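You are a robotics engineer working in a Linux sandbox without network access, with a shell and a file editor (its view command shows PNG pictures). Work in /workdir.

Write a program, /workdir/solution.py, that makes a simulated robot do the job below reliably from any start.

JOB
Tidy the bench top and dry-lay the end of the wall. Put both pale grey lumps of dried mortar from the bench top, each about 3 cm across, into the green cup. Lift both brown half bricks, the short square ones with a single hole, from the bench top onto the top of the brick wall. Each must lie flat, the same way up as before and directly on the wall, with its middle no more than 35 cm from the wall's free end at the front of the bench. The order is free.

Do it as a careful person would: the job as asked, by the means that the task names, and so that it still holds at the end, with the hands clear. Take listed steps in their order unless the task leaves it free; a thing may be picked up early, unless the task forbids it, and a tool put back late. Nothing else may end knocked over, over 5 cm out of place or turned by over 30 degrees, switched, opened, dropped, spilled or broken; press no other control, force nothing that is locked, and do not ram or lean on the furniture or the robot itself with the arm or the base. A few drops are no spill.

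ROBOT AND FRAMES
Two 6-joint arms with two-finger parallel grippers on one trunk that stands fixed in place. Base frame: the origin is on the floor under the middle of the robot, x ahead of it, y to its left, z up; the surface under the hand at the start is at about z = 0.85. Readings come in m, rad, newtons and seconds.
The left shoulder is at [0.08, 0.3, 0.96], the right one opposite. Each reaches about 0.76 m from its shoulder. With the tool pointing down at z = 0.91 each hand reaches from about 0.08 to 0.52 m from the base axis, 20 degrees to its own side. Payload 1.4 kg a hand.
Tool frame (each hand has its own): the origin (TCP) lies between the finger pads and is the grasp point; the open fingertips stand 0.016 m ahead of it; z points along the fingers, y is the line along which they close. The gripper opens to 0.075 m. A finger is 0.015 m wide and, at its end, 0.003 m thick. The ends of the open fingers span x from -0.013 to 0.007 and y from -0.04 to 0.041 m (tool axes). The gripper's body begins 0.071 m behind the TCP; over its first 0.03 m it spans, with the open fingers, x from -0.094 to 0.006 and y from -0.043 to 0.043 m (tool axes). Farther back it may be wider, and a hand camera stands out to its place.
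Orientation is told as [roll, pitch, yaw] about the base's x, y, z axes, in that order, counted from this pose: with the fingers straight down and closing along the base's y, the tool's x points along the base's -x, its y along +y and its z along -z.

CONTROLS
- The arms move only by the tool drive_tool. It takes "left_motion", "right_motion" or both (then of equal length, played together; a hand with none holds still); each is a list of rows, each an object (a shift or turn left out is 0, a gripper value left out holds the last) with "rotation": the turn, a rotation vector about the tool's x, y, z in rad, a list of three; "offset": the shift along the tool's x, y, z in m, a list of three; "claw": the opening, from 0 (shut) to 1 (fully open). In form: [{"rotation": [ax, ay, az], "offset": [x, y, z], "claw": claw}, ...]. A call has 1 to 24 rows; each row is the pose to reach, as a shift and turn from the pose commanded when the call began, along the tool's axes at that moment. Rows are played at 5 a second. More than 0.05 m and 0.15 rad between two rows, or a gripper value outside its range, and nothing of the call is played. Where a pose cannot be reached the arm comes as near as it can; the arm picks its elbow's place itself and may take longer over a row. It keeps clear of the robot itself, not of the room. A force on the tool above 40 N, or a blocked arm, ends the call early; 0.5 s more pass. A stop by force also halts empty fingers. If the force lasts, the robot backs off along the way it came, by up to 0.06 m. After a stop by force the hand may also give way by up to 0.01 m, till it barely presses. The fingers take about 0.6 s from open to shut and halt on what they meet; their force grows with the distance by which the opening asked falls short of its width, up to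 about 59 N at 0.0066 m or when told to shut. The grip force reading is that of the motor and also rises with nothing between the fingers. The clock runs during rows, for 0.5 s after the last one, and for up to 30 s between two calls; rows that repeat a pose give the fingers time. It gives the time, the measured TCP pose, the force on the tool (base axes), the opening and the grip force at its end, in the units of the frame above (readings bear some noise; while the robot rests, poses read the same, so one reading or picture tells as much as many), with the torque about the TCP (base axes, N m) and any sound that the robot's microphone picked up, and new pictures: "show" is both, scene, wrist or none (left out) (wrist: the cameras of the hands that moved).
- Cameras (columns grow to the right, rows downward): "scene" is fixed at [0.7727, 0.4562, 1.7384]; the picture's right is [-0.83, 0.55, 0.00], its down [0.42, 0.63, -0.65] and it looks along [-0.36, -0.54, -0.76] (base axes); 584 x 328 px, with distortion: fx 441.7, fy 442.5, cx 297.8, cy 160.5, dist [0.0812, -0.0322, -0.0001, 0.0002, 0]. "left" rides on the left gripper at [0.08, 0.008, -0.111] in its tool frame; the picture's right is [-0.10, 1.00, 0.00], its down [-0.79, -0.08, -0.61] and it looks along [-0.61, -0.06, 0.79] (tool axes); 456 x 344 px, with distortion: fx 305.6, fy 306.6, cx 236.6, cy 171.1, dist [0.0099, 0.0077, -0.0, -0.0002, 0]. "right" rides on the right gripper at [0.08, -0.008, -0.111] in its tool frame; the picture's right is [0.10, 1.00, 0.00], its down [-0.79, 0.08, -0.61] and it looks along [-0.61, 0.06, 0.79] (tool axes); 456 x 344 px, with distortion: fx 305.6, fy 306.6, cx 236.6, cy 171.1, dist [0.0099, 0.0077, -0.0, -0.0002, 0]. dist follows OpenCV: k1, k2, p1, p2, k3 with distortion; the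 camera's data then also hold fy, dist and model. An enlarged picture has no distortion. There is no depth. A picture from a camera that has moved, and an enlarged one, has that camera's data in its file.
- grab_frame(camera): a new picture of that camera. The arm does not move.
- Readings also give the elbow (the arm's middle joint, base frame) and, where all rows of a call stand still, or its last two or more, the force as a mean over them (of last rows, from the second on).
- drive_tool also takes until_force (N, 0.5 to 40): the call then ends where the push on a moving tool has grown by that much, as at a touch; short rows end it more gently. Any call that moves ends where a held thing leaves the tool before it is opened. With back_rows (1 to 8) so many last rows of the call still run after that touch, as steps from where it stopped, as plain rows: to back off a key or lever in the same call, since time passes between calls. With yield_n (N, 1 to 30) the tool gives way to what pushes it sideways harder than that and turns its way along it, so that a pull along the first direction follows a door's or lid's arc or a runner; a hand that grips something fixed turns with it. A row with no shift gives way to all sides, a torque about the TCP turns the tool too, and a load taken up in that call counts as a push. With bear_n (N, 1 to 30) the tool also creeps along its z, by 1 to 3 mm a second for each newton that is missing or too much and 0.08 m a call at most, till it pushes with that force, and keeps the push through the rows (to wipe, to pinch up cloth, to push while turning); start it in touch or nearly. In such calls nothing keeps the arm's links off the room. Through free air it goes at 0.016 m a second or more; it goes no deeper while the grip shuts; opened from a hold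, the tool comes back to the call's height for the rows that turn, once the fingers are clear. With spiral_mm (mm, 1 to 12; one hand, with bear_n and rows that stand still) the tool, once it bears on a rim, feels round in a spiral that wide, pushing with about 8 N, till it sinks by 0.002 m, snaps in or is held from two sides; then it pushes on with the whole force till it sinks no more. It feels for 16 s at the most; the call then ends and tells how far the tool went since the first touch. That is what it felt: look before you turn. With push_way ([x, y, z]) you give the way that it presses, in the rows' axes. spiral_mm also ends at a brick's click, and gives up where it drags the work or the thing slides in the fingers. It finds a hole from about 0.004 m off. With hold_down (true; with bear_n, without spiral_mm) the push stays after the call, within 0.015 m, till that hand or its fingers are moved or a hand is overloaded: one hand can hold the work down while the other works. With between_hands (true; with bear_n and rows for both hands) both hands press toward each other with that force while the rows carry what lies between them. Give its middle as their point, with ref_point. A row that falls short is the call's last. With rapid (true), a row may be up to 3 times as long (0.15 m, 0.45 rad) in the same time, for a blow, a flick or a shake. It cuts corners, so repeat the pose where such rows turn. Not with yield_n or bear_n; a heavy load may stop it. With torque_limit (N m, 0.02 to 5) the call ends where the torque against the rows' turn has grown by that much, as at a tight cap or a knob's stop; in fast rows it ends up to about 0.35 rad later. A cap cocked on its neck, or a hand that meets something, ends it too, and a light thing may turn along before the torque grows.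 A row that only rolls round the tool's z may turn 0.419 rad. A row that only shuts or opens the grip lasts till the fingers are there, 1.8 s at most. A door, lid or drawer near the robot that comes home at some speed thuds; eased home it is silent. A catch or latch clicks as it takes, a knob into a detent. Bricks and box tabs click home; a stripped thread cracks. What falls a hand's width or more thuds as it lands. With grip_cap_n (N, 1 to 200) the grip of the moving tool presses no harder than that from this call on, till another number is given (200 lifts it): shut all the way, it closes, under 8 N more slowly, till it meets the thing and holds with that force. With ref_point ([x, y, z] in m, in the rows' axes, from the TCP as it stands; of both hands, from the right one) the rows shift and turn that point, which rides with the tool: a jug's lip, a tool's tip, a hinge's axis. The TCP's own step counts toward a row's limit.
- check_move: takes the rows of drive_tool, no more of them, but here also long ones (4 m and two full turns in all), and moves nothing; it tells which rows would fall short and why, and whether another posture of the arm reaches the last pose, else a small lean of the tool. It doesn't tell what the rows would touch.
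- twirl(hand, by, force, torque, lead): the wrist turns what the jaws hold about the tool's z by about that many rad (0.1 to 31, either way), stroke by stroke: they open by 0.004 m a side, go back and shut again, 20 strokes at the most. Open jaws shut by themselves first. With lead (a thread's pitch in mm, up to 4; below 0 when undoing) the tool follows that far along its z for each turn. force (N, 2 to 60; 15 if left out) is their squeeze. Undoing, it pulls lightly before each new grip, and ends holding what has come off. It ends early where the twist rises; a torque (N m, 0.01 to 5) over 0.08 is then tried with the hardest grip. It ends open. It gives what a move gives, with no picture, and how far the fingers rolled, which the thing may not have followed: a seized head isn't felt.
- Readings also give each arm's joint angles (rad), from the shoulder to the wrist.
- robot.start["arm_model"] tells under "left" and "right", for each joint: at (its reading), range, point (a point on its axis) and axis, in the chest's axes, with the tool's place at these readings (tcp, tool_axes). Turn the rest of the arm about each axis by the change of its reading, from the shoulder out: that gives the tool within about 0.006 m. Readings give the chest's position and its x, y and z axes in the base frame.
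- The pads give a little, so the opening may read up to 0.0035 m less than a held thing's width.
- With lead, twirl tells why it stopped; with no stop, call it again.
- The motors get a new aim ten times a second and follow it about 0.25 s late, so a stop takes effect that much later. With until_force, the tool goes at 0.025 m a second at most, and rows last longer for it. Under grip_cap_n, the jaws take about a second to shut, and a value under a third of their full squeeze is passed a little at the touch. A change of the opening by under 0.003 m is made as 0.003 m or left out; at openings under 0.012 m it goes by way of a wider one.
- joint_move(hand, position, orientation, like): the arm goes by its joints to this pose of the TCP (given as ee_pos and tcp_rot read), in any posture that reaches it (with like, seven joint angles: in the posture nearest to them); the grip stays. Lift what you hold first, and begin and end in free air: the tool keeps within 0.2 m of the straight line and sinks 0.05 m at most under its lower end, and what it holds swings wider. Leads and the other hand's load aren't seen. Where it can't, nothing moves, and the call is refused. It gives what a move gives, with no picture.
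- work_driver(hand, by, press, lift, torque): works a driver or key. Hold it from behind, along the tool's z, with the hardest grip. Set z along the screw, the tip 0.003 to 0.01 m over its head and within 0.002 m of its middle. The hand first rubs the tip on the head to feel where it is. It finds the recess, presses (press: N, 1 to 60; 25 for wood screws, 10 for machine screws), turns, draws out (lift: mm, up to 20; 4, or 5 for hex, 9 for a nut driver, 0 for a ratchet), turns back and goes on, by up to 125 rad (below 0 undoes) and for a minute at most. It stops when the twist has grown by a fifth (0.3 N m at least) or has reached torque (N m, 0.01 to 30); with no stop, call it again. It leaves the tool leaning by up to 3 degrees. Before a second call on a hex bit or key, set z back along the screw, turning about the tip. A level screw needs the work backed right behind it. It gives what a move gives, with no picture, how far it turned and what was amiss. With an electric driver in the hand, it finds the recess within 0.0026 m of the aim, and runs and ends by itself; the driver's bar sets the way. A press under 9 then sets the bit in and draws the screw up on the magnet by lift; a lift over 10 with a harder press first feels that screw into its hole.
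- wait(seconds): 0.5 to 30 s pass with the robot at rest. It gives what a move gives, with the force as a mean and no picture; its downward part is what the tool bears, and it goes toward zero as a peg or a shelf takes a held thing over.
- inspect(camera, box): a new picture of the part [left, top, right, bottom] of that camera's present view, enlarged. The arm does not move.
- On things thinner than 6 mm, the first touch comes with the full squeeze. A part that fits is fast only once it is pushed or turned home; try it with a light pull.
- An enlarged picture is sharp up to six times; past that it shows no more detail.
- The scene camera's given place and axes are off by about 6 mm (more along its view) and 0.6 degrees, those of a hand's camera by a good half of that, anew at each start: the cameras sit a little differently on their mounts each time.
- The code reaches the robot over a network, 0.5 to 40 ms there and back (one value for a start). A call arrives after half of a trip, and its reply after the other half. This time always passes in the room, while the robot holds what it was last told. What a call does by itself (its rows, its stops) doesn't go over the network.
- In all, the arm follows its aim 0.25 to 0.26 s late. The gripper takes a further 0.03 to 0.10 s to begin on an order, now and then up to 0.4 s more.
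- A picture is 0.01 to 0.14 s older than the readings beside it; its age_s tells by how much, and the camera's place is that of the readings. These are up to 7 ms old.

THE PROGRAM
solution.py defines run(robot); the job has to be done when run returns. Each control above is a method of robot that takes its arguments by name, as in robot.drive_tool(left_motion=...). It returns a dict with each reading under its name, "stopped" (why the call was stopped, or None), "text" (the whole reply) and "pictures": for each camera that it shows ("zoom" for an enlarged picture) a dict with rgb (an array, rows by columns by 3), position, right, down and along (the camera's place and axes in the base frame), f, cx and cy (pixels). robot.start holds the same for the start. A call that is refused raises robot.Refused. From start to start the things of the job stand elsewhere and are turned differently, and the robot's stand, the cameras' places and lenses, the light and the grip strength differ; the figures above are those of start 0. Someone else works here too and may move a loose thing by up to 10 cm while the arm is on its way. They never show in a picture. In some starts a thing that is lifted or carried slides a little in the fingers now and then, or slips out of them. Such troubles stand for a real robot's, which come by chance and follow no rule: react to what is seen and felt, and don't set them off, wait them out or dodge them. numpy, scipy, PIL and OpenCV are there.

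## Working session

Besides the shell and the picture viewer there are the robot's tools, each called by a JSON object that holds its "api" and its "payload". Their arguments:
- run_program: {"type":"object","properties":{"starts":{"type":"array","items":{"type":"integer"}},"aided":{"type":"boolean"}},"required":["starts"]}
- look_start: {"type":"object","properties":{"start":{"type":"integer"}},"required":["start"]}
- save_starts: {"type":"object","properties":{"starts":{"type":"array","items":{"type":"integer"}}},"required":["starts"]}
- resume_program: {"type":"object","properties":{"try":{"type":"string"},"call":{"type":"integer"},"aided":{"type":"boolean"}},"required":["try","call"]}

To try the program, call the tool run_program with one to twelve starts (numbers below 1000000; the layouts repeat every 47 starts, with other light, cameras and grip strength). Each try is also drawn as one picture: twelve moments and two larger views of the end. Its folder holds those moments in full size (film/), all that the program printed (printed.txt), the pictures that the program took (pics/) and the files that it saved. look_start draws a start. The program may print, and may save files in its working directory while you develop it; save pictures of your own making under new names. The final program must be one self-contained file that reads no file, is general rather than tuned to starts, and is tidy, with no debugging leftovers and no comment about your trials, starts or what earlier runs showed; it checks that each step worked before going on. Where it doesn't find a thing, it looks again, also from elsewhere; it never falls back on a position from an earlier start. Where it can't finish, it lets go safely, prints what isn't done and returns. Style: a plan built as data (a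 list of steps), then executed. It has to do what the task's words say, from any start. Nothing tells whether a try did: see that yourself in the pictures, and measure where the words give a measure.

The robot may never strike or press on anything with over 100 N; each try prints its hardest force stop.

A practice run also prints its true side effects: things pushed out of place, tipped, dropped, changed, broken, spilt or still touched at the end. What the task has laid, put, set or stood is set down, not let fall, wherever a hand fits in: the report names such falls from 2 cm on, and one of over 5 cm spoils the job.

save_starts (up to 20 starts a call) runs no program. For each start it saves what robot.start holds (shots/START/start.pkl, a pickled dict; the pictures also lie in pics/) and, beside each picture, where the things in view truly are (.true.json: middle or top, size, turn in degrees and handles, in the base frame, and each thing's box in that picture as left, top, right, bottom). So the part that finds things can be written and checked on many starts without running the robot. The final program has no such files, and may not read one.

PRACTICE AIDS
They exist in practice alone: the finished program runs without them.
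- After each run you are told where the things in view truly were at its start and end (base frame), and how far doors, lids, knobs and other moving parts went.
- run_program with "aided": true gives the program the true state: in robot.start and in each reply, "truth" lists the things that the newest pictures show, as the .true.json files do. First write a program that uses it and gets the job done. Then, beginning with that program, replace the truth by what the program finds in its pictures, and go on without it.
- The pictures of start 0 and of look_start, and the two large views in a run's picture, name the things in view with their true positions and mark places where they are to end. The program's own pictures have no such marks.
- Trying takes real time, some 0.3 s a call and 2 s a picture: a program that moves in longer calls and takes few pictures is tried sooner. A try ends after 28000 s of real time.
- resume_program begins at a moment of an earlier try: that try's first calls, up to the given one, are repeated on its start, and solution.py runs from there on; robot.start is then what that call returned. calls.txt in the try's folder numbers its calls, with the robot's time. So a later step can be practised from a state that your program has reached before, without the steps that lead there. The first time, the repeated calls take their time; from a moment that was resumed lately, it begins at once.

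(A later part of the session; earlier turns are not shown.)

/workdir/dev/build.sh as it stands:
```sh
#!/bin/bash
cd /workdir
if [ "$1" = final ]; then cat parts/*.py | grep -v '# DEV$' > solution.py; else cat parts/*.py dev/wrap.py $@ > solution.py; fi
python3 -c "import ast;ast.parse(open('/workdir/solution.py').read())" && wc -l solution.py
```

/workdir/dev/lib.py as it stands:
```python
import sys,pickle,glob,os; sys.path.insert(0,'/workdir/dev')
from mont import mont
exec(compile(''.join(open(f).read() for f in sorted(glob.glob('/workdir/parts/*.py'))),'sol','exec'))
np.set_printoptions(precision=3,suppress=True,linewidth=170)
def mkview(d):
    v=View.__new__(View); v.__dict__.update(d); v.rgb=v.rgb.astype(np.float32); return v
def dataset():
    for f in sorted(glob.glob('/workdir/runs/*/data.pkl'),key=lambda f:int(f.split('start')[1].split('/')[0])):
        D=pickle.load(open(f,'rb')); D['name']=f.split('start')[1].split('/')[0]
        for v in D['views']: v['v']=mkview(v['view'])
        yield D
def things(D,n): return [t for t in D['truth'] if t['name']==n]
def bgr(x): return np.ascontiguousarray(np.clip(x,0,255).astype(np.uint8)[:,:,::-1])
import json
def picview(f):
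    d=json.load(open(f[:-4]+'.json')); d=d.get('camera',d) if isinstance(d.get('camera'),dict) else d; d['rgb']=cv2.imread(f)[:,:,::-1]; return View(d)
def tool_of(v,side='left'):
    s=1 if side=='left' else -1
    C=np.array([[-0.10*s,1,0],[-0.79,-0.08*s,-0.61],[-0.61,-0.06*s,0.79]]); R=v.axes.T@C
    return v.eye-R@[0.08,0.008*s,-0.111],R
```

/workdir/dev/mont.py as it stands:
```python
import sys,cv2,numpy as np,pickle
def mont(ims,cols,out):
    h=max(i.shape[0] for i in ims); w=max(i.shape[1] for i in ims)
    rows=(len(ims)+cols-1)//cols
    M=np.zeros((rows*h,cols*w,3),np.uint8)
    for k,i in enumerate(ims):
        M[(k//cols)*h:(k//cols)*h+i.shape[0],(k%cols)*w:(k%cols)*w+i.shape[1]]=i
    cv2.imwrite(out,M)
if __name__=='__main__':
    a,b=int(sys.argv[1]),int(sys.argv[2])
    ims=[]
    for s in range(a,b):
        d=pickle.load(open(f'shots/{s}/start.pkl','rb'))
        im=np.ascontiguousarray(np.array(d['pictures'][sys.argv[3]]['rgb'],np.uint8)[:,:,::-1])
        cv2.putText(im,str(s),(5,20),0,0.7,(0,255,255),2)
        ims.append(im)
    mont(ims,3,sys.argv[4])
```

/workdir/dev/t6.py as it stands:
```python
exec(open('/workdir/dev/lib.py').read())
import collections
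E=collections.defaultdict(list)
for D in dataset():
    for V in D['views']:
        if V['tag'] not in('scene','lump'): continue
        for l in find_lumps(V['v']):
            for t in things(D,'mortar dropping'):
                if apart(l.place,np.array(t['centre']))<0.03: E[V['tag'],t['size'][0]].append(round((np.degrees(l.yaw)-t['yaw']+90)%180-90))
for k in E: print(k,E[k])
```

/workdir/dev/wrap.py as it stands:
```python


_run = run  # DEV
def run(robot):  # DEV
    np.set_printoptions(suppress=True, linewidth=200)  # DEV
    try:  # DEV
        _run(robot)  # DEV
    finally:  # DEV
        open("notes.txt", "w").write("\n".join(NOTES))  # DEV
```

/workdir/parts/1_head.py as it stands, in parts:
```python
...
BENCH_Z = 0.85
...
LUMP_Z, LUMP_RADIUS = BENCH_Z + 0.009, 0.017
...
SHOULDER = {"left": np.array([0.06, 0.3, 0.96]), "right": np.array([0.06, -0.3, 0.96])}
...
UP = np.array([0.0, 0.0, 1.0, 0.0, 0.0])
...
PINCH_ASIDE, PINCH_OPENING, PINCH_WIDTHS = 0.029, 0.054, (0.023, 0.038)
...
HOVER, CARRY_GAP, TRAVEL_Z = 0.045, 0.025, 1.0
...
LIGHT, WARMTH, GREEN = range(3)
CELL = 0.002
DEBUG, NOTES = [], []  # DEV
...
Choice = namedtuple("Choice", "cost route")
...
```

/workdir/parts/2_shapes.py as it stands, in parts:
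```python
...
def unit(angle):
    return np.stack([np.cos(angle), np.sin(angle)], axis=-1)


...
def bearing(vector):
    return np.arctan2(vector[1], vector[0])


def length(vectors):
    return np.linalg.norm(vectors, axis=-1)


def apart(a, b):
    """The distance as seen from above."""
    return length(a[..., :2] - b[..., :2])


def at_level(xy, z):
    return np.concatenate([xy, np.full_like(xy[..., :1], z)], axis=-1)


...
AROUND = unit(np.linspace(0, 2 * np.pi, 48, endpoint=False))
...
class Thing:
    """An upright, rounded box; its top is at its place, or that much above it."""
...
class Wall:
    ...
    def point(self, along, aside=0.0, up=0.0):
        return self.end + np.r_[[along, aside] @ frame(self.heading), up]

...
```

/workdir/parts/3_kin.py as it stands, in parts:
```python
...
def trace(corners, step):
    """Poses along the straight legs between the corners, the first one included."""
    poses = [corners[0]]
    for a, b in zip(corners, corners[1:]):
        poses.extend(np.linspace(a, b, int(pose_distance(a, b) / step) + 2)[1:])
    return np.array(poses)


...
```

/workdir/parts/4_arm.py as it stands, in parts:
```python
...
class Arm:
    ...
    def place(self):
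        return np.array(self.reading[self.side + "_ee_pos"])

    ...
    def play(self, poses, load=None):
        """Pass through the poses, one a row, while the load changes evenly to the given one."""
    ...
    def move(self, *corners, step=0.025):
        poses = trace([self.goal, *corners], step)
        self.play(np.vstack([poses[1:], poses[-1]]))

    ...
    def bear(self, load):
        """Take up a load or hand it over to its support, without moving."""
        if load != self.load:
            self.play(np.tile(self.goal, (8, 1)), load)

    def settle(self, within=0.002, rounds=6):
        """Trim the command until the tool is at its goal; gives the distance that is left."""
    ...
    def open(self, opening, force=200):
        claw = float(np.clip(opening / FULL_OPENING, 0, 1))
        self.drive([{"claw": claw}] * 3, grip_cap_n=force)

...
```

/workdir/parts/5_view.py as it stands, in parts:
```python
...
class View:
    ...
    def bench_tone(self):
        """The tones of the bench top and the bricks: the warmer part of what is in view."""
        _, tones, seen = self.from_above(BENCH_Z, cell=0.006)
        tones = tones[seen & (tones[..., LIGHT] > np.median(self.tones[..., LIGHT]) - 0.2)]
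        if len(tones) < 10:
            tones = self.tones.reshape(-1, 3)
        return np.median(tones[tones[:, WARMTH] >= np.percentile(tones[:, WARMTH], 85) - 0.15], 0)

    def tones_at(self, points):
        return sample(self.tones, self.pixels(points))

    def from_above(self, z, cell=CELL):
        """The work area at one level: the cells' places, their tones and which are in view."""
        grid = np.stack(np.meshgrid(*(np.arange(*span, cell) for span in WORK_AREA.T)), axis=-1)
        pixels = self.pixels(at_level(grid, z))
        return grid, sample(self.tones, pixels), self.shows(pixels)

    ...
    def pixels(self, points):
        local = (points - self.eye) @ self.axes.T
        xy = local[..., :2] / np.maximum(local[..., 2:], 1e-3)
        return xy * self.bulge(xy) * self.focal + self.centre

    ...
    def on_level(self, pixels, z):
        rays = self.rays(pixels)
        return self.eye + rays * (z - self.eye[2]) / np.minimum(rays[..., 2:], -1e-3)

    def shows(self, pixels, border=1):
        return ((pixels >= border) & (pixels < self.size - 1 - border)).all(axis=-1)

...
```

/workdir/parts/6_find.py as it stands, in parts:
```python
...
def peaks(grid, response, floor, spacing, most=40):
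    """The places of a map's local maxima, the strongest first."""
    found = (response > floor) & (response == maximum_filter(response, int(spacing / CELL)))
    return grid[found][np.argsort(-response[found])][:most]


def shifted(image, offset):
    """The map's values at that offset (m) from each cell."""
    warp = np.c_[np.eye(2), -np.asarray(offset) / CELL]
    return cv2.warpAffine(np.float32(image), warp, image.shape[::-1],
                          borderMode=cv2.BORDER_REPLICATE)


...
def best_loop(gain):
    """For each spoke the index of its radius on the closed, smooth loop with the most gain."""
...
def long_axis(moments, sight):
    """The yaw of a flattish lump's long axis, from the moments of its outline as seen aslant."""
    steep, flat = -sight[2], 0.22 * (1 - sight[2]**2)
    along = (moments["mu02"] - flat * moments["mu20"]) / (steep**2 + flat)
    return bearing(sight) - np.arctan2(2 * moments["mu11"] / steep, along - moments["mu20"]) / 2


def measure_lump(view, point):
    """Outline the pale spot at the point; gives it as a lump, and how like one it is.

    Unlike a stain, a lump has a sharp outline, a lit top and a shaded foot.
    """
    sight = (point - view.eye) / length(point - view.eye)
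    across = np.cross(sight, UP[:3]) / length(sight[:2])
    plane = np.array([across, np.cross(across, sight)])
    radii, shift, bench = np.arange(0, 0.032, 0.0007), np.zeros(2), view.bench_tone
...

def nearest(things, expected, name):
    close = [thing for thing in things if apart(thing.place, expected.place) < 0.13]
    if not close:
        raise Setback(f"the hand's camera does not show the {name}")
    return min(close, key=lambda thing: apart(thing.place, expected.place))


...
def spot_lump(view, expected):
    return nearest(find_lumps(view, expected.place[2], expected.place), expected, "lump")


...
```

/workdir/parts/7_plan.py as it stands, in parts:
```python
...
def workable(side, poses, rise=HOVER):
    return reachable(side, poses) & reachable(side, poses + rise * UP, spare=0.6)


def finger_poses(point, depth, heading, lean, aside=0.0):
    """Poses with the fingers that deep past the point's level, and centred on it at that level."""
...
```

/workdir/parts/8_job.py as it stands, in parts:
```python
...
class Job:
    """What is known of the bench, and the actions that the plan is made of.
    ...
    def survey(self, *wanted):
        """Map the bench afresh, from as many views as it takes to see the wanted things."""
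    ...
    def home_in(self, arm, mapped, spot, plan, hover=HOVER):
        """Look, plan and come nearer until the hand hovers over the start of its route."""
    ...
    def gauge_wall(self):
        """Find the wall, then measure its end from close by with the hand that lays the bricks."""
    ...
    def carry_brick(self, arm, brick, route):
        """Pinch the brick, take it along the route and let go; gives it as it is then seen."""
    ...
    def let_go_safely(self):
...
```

View /workdir/dev/m.png

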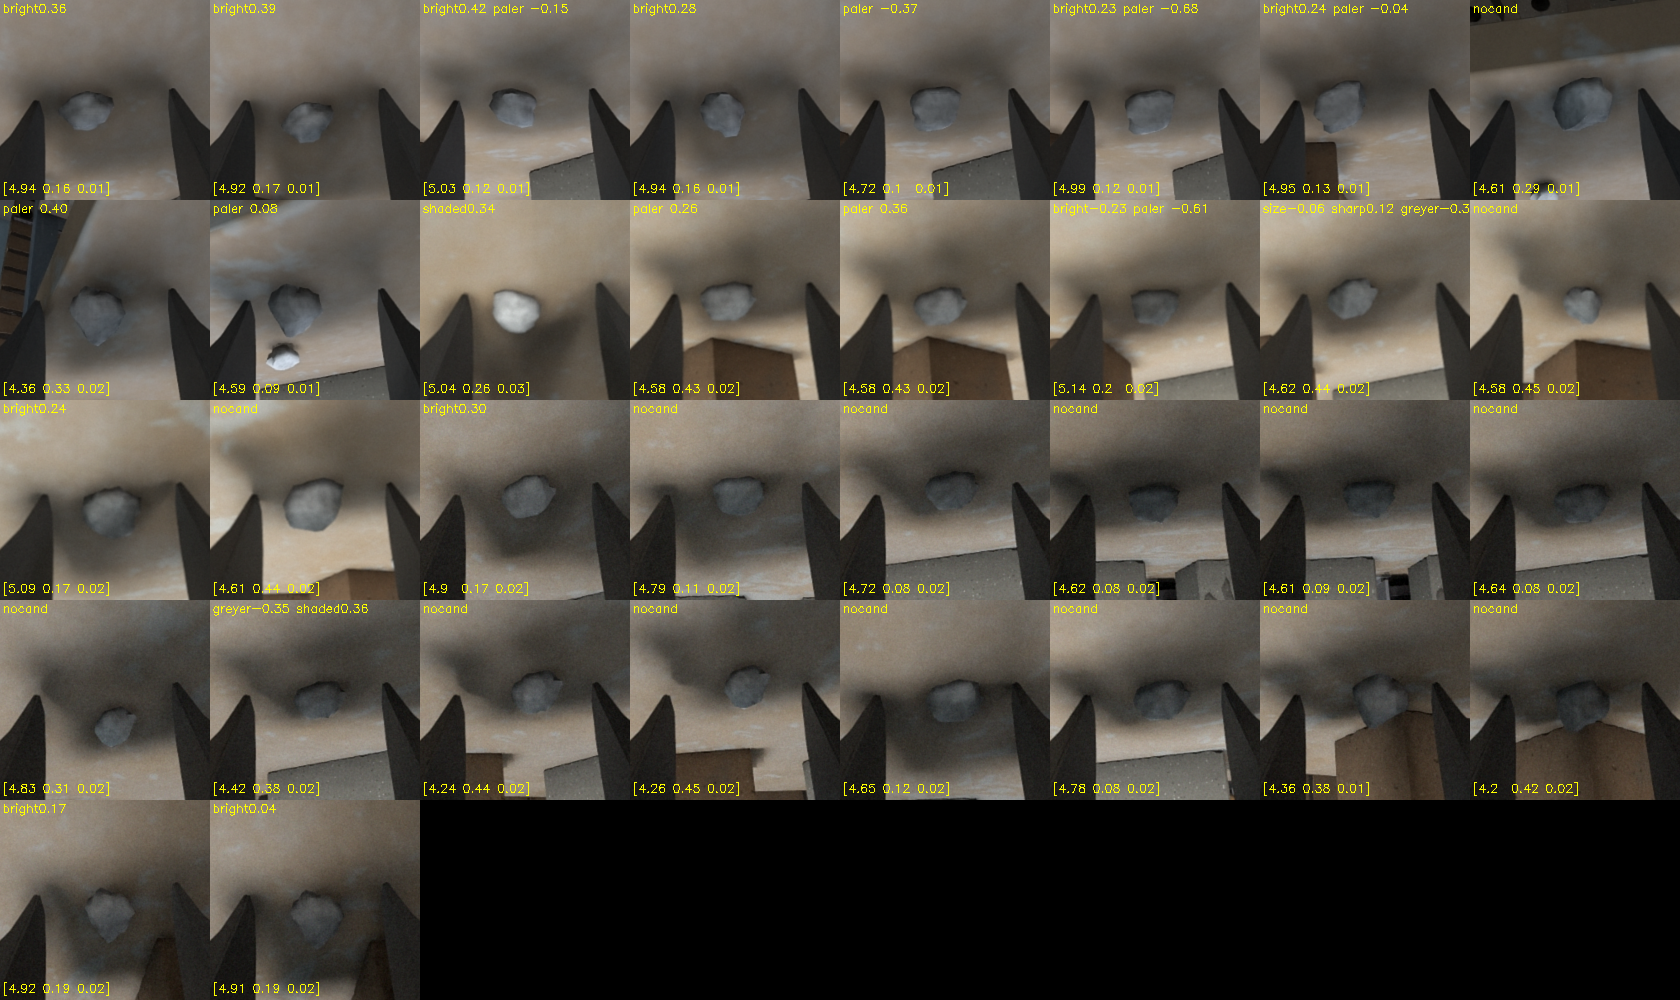

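```bash
cd /workdir && python3 - <<'EOF'
p='/workdir/parts/6_find.py'; s=open(p).read()
a=s.index('def measure_lump'); b=s.index('def nearest')
s=s[:a]+'''def measure_lump(view, point, shaded=False):
    """Outline the grey spot at the point; gives it as a lump, and how like one it is.

    Unlike a stain, a lump has a sharp outline and, out of the shade, a lit top and a dark foot.
    """
    sight = (point - view.eye) / length(point - view.eye)
    across = np.cross(sight, UP[:3]) / length(sight[:2])
    plane = np.array([across, np.cross(across, sight)])
    radii, shift = np.arange(0, 0.032, 0.0007), np.zeros(2)
    for _ in range(3):
        spokes = point + (shift + AROUND[:, None] * radii[:, None]) @ plane
        light, warmth, _ = np.moveaxis(view.tones_at(spokes) - view.bench_tone, -1, 0)
        lighter, warmer = (np.roll(tone, -2, 1) - np.roll(tone, 2, 1) for tone in (light, warmth))
        edge = np.minimum(abs(lighter), 0.25) + 1.5 * np.clip(warmer, -0.05, 0.2)
        ground = min(np.percentile(warmth[:, 28:36], 60), 0)
        border = 0.4 * ground + 0.6 * np.median(warmth[:, 3:10])
        grey = np.cumsum(np.clip(border - warmth, -0.1, 0.03), axis=1)
        loop = best_loop(edge + 0.3 * grey - 9 * ((radii < 0.005) | (radii > 0.024)))
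        outline = shift + AROUND * radii[loop, None]
        moments = cv2.moments(np.float32(1000 * outline))
        shift = np.array([moments["m10"], moments["m01"]]) / moments["m00"] / 1000
    depth = loop[:, None] - np.arange(len(radii))
    inside, ring = (depth > 1) & (radii > 0.002), (depth < -5) & (depth > -12)
    top = np.percentile(light[inside], 90)
    foot = np.median(np.where(abs(depth - 1) <= 3, light, np.inf)[AROUND[:, 1] < -0.5].min(axis=1))
    size = 2 * np.sqrt(moments["m00"] / np.pi) / 1000
    signs = {"in view": 9.0 * view.shows(view.pixels(point + outline @ plane)).all(),
             "size": min((size - 0.006) / 0.011, (0.044 - size) / 0.014),
             "sharp": np.percentile(edge[depth == 0], 25) / 0.3,
             "greyer than its ground": (np.median(warmth[ring]) - np.median(warmth[inside])) / 0.13}
    if not shaded:
        signs |= {"bright": (top + 0.5) / 0.6,
                  "paler than its ground": (top - np.percentile(light[ring], 75)) / 0.28,
                  "relief": (top - foot) / 0.6,
                  "dark foot": (np.median(light[ring]) - foot + 0.2) / 0.35,
                  "not on a wooden handle": (0.33 - np.percentile(warmth[ring], 92)) / 0.2}
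    DEBUG.append((point, signs, point + outline @ plane))  # DEV
    lump = Thing(view.on_level(view.pixels(point + shift @ plane), point[2]),
                 long_axis(moments, sight), radius=LUMP_RADIUS, above=LUMP_Z - BENCH_Z)
    return lump, min(signs.values())


def stand_out(image, radius):
    """By how much each cell of a map exceeds what mostly lies round it."""
    soft = cv2.GaussianBlur(image, (0, 0), 0.005 / CELL)
    return soft - np.sort([shifted(soft, radius * way) for way in AROUND[::4]], axis=0)[8]


def find_lumps(view, z=LUMP_Z):
    """The lumps that lie in the light, the likeliest first."""
    grid, tones, seen = view.from_above(z)
    warmth = tones[..., WARMTH] - view.bench_tone[WARMTH]
    pale = stand_out(tones[..., LIGHT] - np.clip(warmth, -0.3, 0), 0.03)
    grey = cv2.GaussianBlur(warmth, (0, 0), 0.003 / CELL) < -0.15
    spots = at_level(peaks(grid, pale * seen * grey, 0.12, 0.04), z)
    lumps = []
    for lump, likeness in sorted((measure_lump(view, spot) for spot in spots), key=lambda m: -m[1]):
        if likeness > 0.56 and all(apart(lump.place, other.place) > 0.018 for other in lumps):
            lumps.append(lump)
    return lumps


'''+s[b:]
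s=s.replace('''    return nearest(find_lumps(view, expected.place[2], expected.place), expected, "lump")
''','''    """The lump in a hand's view, where it may well lie in the hand's shade."""
    z = expected.place[2]
    lumps = find_lumps(view, z)
    if all(apart(lump.place, expected.place) > 0.03 for lump in lumps):
        grid, tones, seen = view.from_above(z)
        grey = stand_out(-tones[..., WARMTH], 0.022) * seen * (apart(grid, expected.place) < 0.03)
        for spot in at_level(peaks(grid, grey, 0.04, 0.04, most=1), z):
            lump, likeness = measure_lump(view, spot, shaded=True)
            lumps += [lump] if likeness > 0.4 else []
    return nearest(lumps, expected, "lump")
''')
open(p,'w').write(s)
EOF
cat > dev/t7.py <<'EOF'
exec(open('/workdir/dev/lib.py').read())
import collections
ims=[];cnt=collections.Counter()
for f in sorted(glob.glob('/workdir/runs/013_*/pics/*left.png')):
    v=picview(f); p,R=tool_of(v)
    if p[2]>0.882 or '000_' in f: continue
    e=p+R@[-0.002,0,0.008]; DEBUG.clear()
    try: l=spot_lump(v,Thing(e)); ok=apart(l.place,e)<0.025
    except Setback: ok=False
    cnt[ok]+=1
    if DEBUG and len(DEBUG[-1][1])>4 and ok: continue
    im=bgr(v.rgb); why=''
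    if DEBUG and len(DEBUG[-1][1])==4:
        why=' '.join(f"{k[:2]}{x:.2f}" for k,x in list(DEBUG[-1][1].items())[1:])
        for q in v.pixels(DEBUG[-1][2]).round().astype(int): im[q[1],q[0]]=(0,255,0) if ok else (0,0,255)
    im=im[80:210,160:310].copy(); cv2.putText(im,why,(2,12),0,0.38,(0,255,255),1); ims.append(im)
print(cnt); mont(ims,11,'/workdir/dev/m.png')
EOF
python3 dev/t7.py; python3 dev/t6.py
```

```text
Counter({np.True_: 136, np.False_: 4})
('scene', 0.034) [10, 21, 3, 4, 10, 5, 26, -8, -1, -12, 11, -17, 1, -8]
('scene', 0.027) [1, -10, -3, 2, -14, 1, -16, 2, -10, -3, -23, -14, -1, 0]
('lump', 0.034) [47, 45, 3, 15, 18, -11, -1, -2, 25, 21, 41, 21, 31, 29, 32, 13, 9, -9]
('lump', 0.027) [-7, 5, -11, -32, -12, 6, -10, -18, -3, 15, 9, -2, 1, -2, -33, -4, -17, 7, 6, 7]
```

View /workdir/dev/m.png

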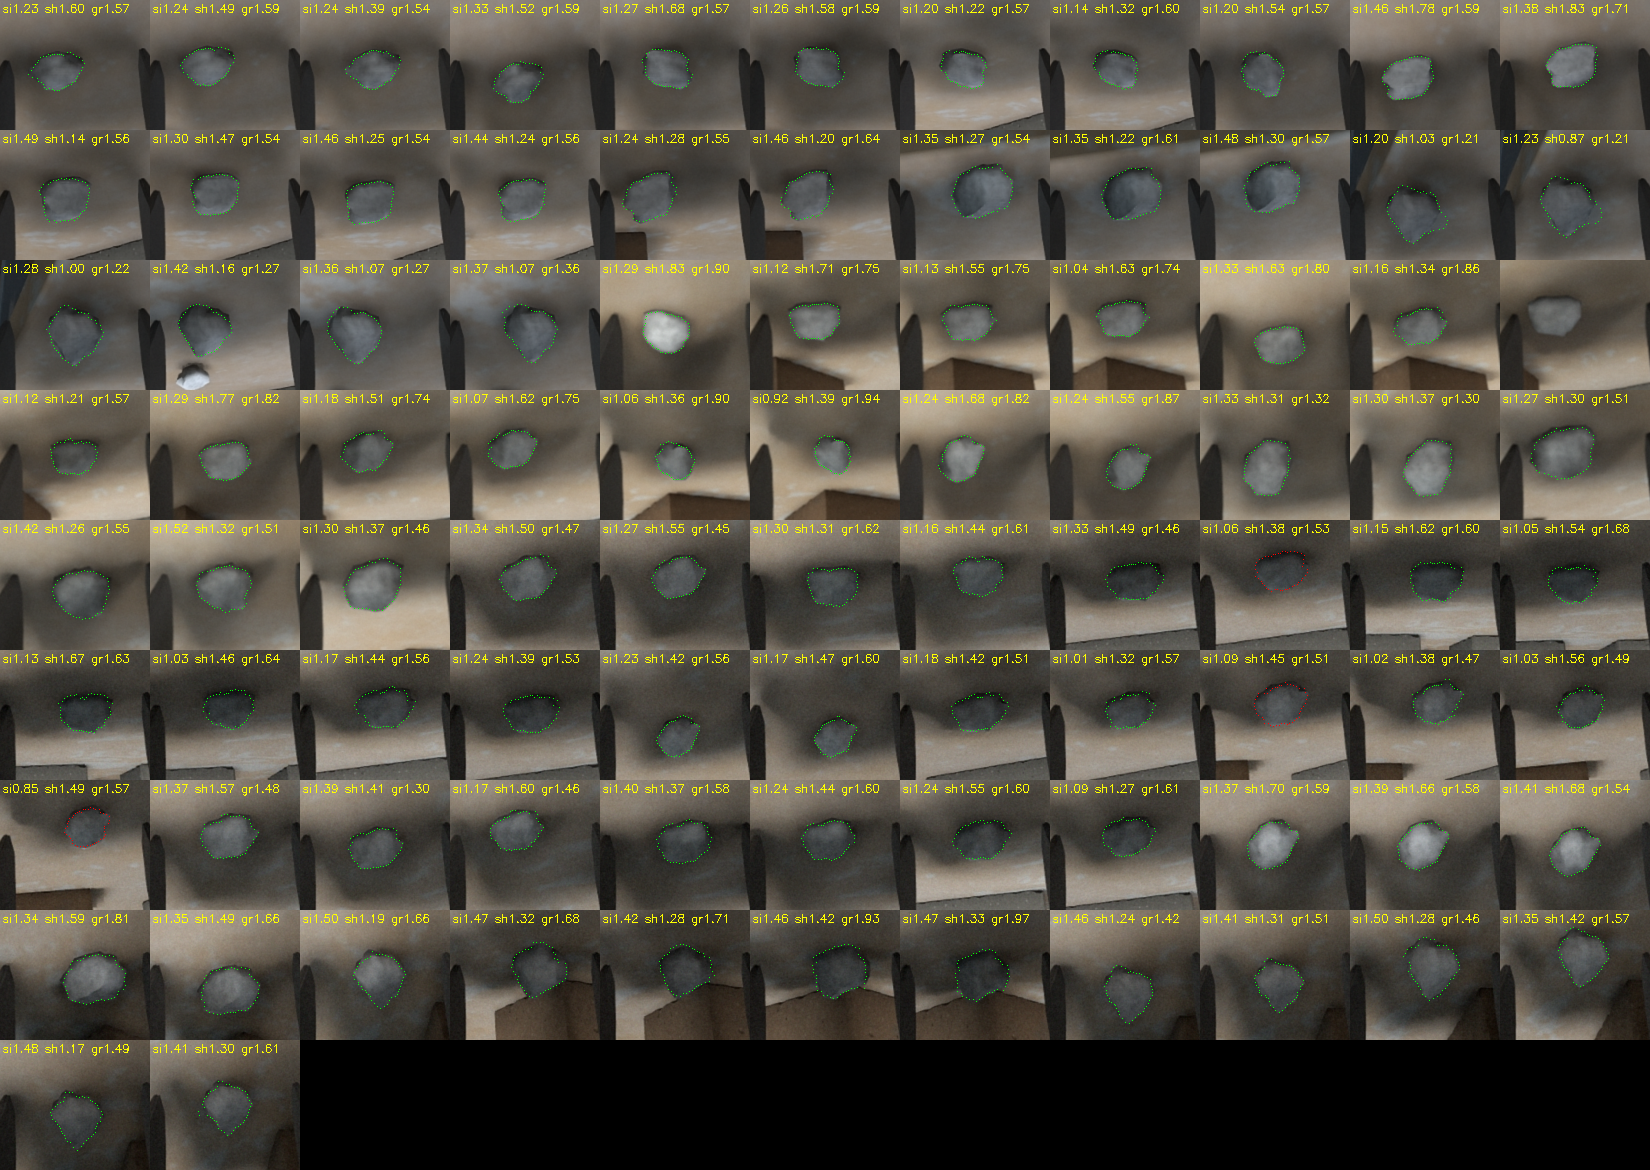

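```bash
cd /workdir && for s in 1 14 19; do grep '^close' runs/013_start$s/notes.txt | awk '{printf "%d ", $2*1000}'; echo; done; grep -B9 -m1 -E '^close 0.01[0-9]' runs/013_start1/notes.txt | cut -c1-150 | sed 's/  */ /g'; grep -B9 -m1 -E '^close -0.01[0-9]' runs/013_start1*/notes.txt -h| cut -c1-150 | sed 's/  */ /g'
```

```text
3 3 0 3 2 0 0 0 1 3 1 3 0 0 1 0 0 0 0 5 1 0 0 3 0 0 3 3 0 0 
9 3 0 9 5 0 2 0 4 0 5 0 8 5 0 3 0 2 0 7 -6 1 0 0 3 0 1 0 0 4 
-2 9 -3 0 0 0 0 0 0 0 -1 0 0 4 15 
```

```bash
cd /workdir && sed -i 's/if likeness > 0.4 else/if likeness > 0.56 else/' parts/6_find.py && cat > dev/exp_far.py <<'EOF'

def _run(robot):
    T=robot.start['truth']; job=Job(robot); R=job.arms['right']; job.gauge_wall(); job.survey('bricks')
    def truth(p): return [(u['centre'],u['yaw'],u['tilt']) for u in robot.grab_frame(camera='right')['truth'] if u['name']=='half brick' and apart(np.array(u['centre']),p)<0.06]
    job.seen['bricks'].sort(key=lambda b:apart(b.place,SHOULDER['right']))
    near,far=job.seen['bricks']
    R.open(PINCH_OPENING)
    for _ in range(3):
        try:
            b,route=job.home_in(R,near,spot_brick,job.plan_laying); job.laid.append(job.carry_brick(R,b,route)); print('near ok',route[0]); break
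        except Setback as e:
            print(e); job.let_go_safely(); job.survey('bricks'); near,far=sorted(job.seen['bricks'],key=lambda b:apart(b.place,SHOULDER['right'])); R.open(PINCH_OPENING)
    def plan(brick,obst,fav):
        lean=np.linspace(0.3,1.15,18); P=finger_poses(brick.place,0.017-0.022*np.clip(lean-0.78,0,None),bearing(brick.place-SHOULDER['right']),lean)
        return Choice(0,P[workable('right',P)][:1])
    R.open(0.0)
    b,(hook,)=job.home_in(R,far,spot_brick,plan); print('hook',hook,truth(hook))
    R.move(hook+0.025*UP,step=0.008); R.settle(0.0015); R.move(hook,step=0.006); print(R.settle(0.002,3))
    R.bear(-3.0); R.open(0.02,20); print('spread',R.opening,R.place-hook[:3])
    end=hook-np.r_[0.1*unit(hook[3]+0.15),0,0,0]
    R.play(trace([hook,end],0.006),-6.0); print(R.place-end[:3],R.opening,truth(end))
    R.play(trace([end,np.r_[R.place[:2],end[2:]]],0.003),0.0); R.open(0.0); R.move(R.goal+HOVER*UP,step=0.006); print(truth(end))
EOF
dev/build.sh dev/exp_far.py
```

```text
1198 solution.py
```

{"api": "run_program", "payload": {"starts": [8,5,26], "aided": true}}

```text
start 8: the program ran to its end; ended at 95 s after 79 calls; force stops 0; side effects: none; picture: runs/014_start8/film.png
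truly, at the start (base frame, m): mortar dropping middle [0.54, -0.04, 0.86], turned -80.0 degrees; mixing cup middle [0.588, 0.268, 0.893], turned 70.0 degrees; mortar dropping middle [0.636, 0.073, 0.858], turned -178.0 degrees; half brick middle [0.556, -0.212, 0.878], turned 116.0 degrees; brick wall top top [0.65, -0.391, 0.894], turned -90.0 degrees; half brick middle [0.708, -0.101, 0.878], turned 149.0 degrees; mortared block middle [0.743, 0.335, 0.887], turned -88.0 degrees; concrete block middle [0.743, 0.08, 0.878], turned -87.0 degrees
truly, at the end (base frame, m): mortar dropping middle [0.54, -0.04, 0.86], turned -80.0 degrees; mixing cup middle [0.588, 0.268, 0.893], turned 70.0 degrees; mortar dropping middle [0.636, 0.073, 0.858], turned -178.0 degrees; half brick middle [0.526, -0.393, 0.922], turned 91.0 degrees; brick wall top top [0.65, -0.391, 0.894], turned -90.0 degrees; half brick middle [0.668, -0.116, 0.878], turned 148.0 degrees; concrete block middle [0.743, 0.08, 0.878], turned -87.0 degrees; mortar tub middle [1.003, -0.145, 0.89], turned -90.0 degrees; brick trowel middle [0.954, 0.116, 0.883], turned -22.0 degrees
near ok [ 0.54121655 -0.18580949  0.90895044  0.45378561  0.4       ]
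hook [ 0.70574289 -0.10018251  0.92211538  0.300093    1.        ] [([0.708, -0.101, 0.878], 149.0, 0)]
0.002954284147596509
spread 0.0163 [-0.00114289 -0.00081749  0.00328462]
[0.00649777 0.00348744 0.00868462] 0.02 [([0.668, -0.116, 0.878], 148.0, 0)]
[([0.668, -0.116, 0.878], 148.0, 0)]

start 5: the program ran to its end; ended at 83 s after 59 calls; force stops 0; side effects: none; picture: runs/014_start5/film.png
truly, at the start (base frame, m): mortar dropping middle [0.521, 0.206, 0.86], turned 92.0 degrees; mixing cup middle [0.569, 0.318, 0.893], turned 160.0 degrees; mortar dropping middle [0.529, 0.012, 0.858], turned 124.0 degrees; half brick middle [0.525, -0.189, 0.878], turned -31.0 degrees; brick wall top top [0.55, -0.391, 0.894], turned -90.0 degrees; half brick middle [0.654, -0.03, 0.878], turned -90.0 degrees; mortared block middle [0.769, 0.335, 0.887], turned -88.0 degrees; concrete block middle [0.769, 0.08, 0.878], turned -87.0 degrees
truly, at the end (base frame, m): mortar dropping middle [0.521, 0.206, 0.86], turned 92.0 degrees; mixing cup middle [0.569, 0.318, 0.893], turned 160.0 degrees; mortar dropping middle [0.529, 0.012, 0.858], turned 124.0 degrees; half brick middle [0.553, -0.387, 0.922], turned -2.0 degrees; half brick middle [0.575, -0.075, 0.878], turned -81.0 degrees; concrete block middle [0.769, 0.08, 0.878], turned -87.0 degrees
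near ok [ 0.53410552 -0.16484935  0.90313178 -0.45378561  0.4       ]
hook [ 0.65540356 -0.03579862  0.90782441  0.41763172  0.9       ] [([0.654, -0.03, 0.878], -90.0, 0)]
0.000461727632818819
spread 0.014 [-0.00170356  0.00179862 -0.00022441]
[0.0063141  0.01006229 0.00007559] 0.0158 [([0.579, -0.075, 0.88], -86.0, 2)]
[([0.575, -0.075, 0.878], -81.0, 0)]

start 26: the program ran to its end; ended at 92 s after 61 calls; force stops 0; side effects: none; picture: runs/014_start26/film.png
truly, at the start (base frame, m): mortar dropping middle [0.471, 0.005, 0.86], turned -87.0 degrees; mixing cup middle [0.509, 0.228, 0.893], turned 177.0 degrees; mortar dropping middle [0.581, 0.128, 0.858], turned 118.0 degrees; half brick middle [0.593, -0.149, 0.878], turned 73.0 degrees; brick wall top top [0.65, -0.391, 0.894], turned -90.0 degrees; half brick middle [0.613, 0.022, 0.878], turned 175.0 degrees; mortared block middle [0.733, 0.335, 0.887], turned -88.0 degrees
truly, at the end (base frame, m): mortar dropping middle [0.471, 0.005, 0.86], turned -87.0 degrees; mixing cup middle [0.509, 0.228, 0.893], turned 177.0 degrees; mortar dropping middle [0.581, 0.128, 0.858], turned 118.0 degrees; half brick middle [0.651, -0.397, 0.922], turned 91.0 degrees; half brick middle [0.552, -0.023, 0.878], turned 176.0 degrees; concrete block middle [0.733, 0.08, 0.878], turned -87.0 degrees; mortared block middle [0.733, 0.335, 0.887], turned -88.0 degrees; brick trowel middle [0.944, 0.116, 0.883], turned -22.0 degrees
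near ok [ 0.60108787 -0.11859418  0.90361488 -0.31415927  0.7       ]
hook [0.61145193 0.02463064 0.91038661 0.53205697 0.85      ] [([0.613, 0.022, 0.878], 175.0, 0)]
0.0016985180158996548
spread 0.007 [-0.00075193 -0.00073064 -0.00218661]
[0.01047584 0.01430847 0.00251339] 0.011 [([0.549, -0.023, 0.885], 176.0, 7)]
[([0.552, -0.023, 0.878], 176.0, 0)]
```

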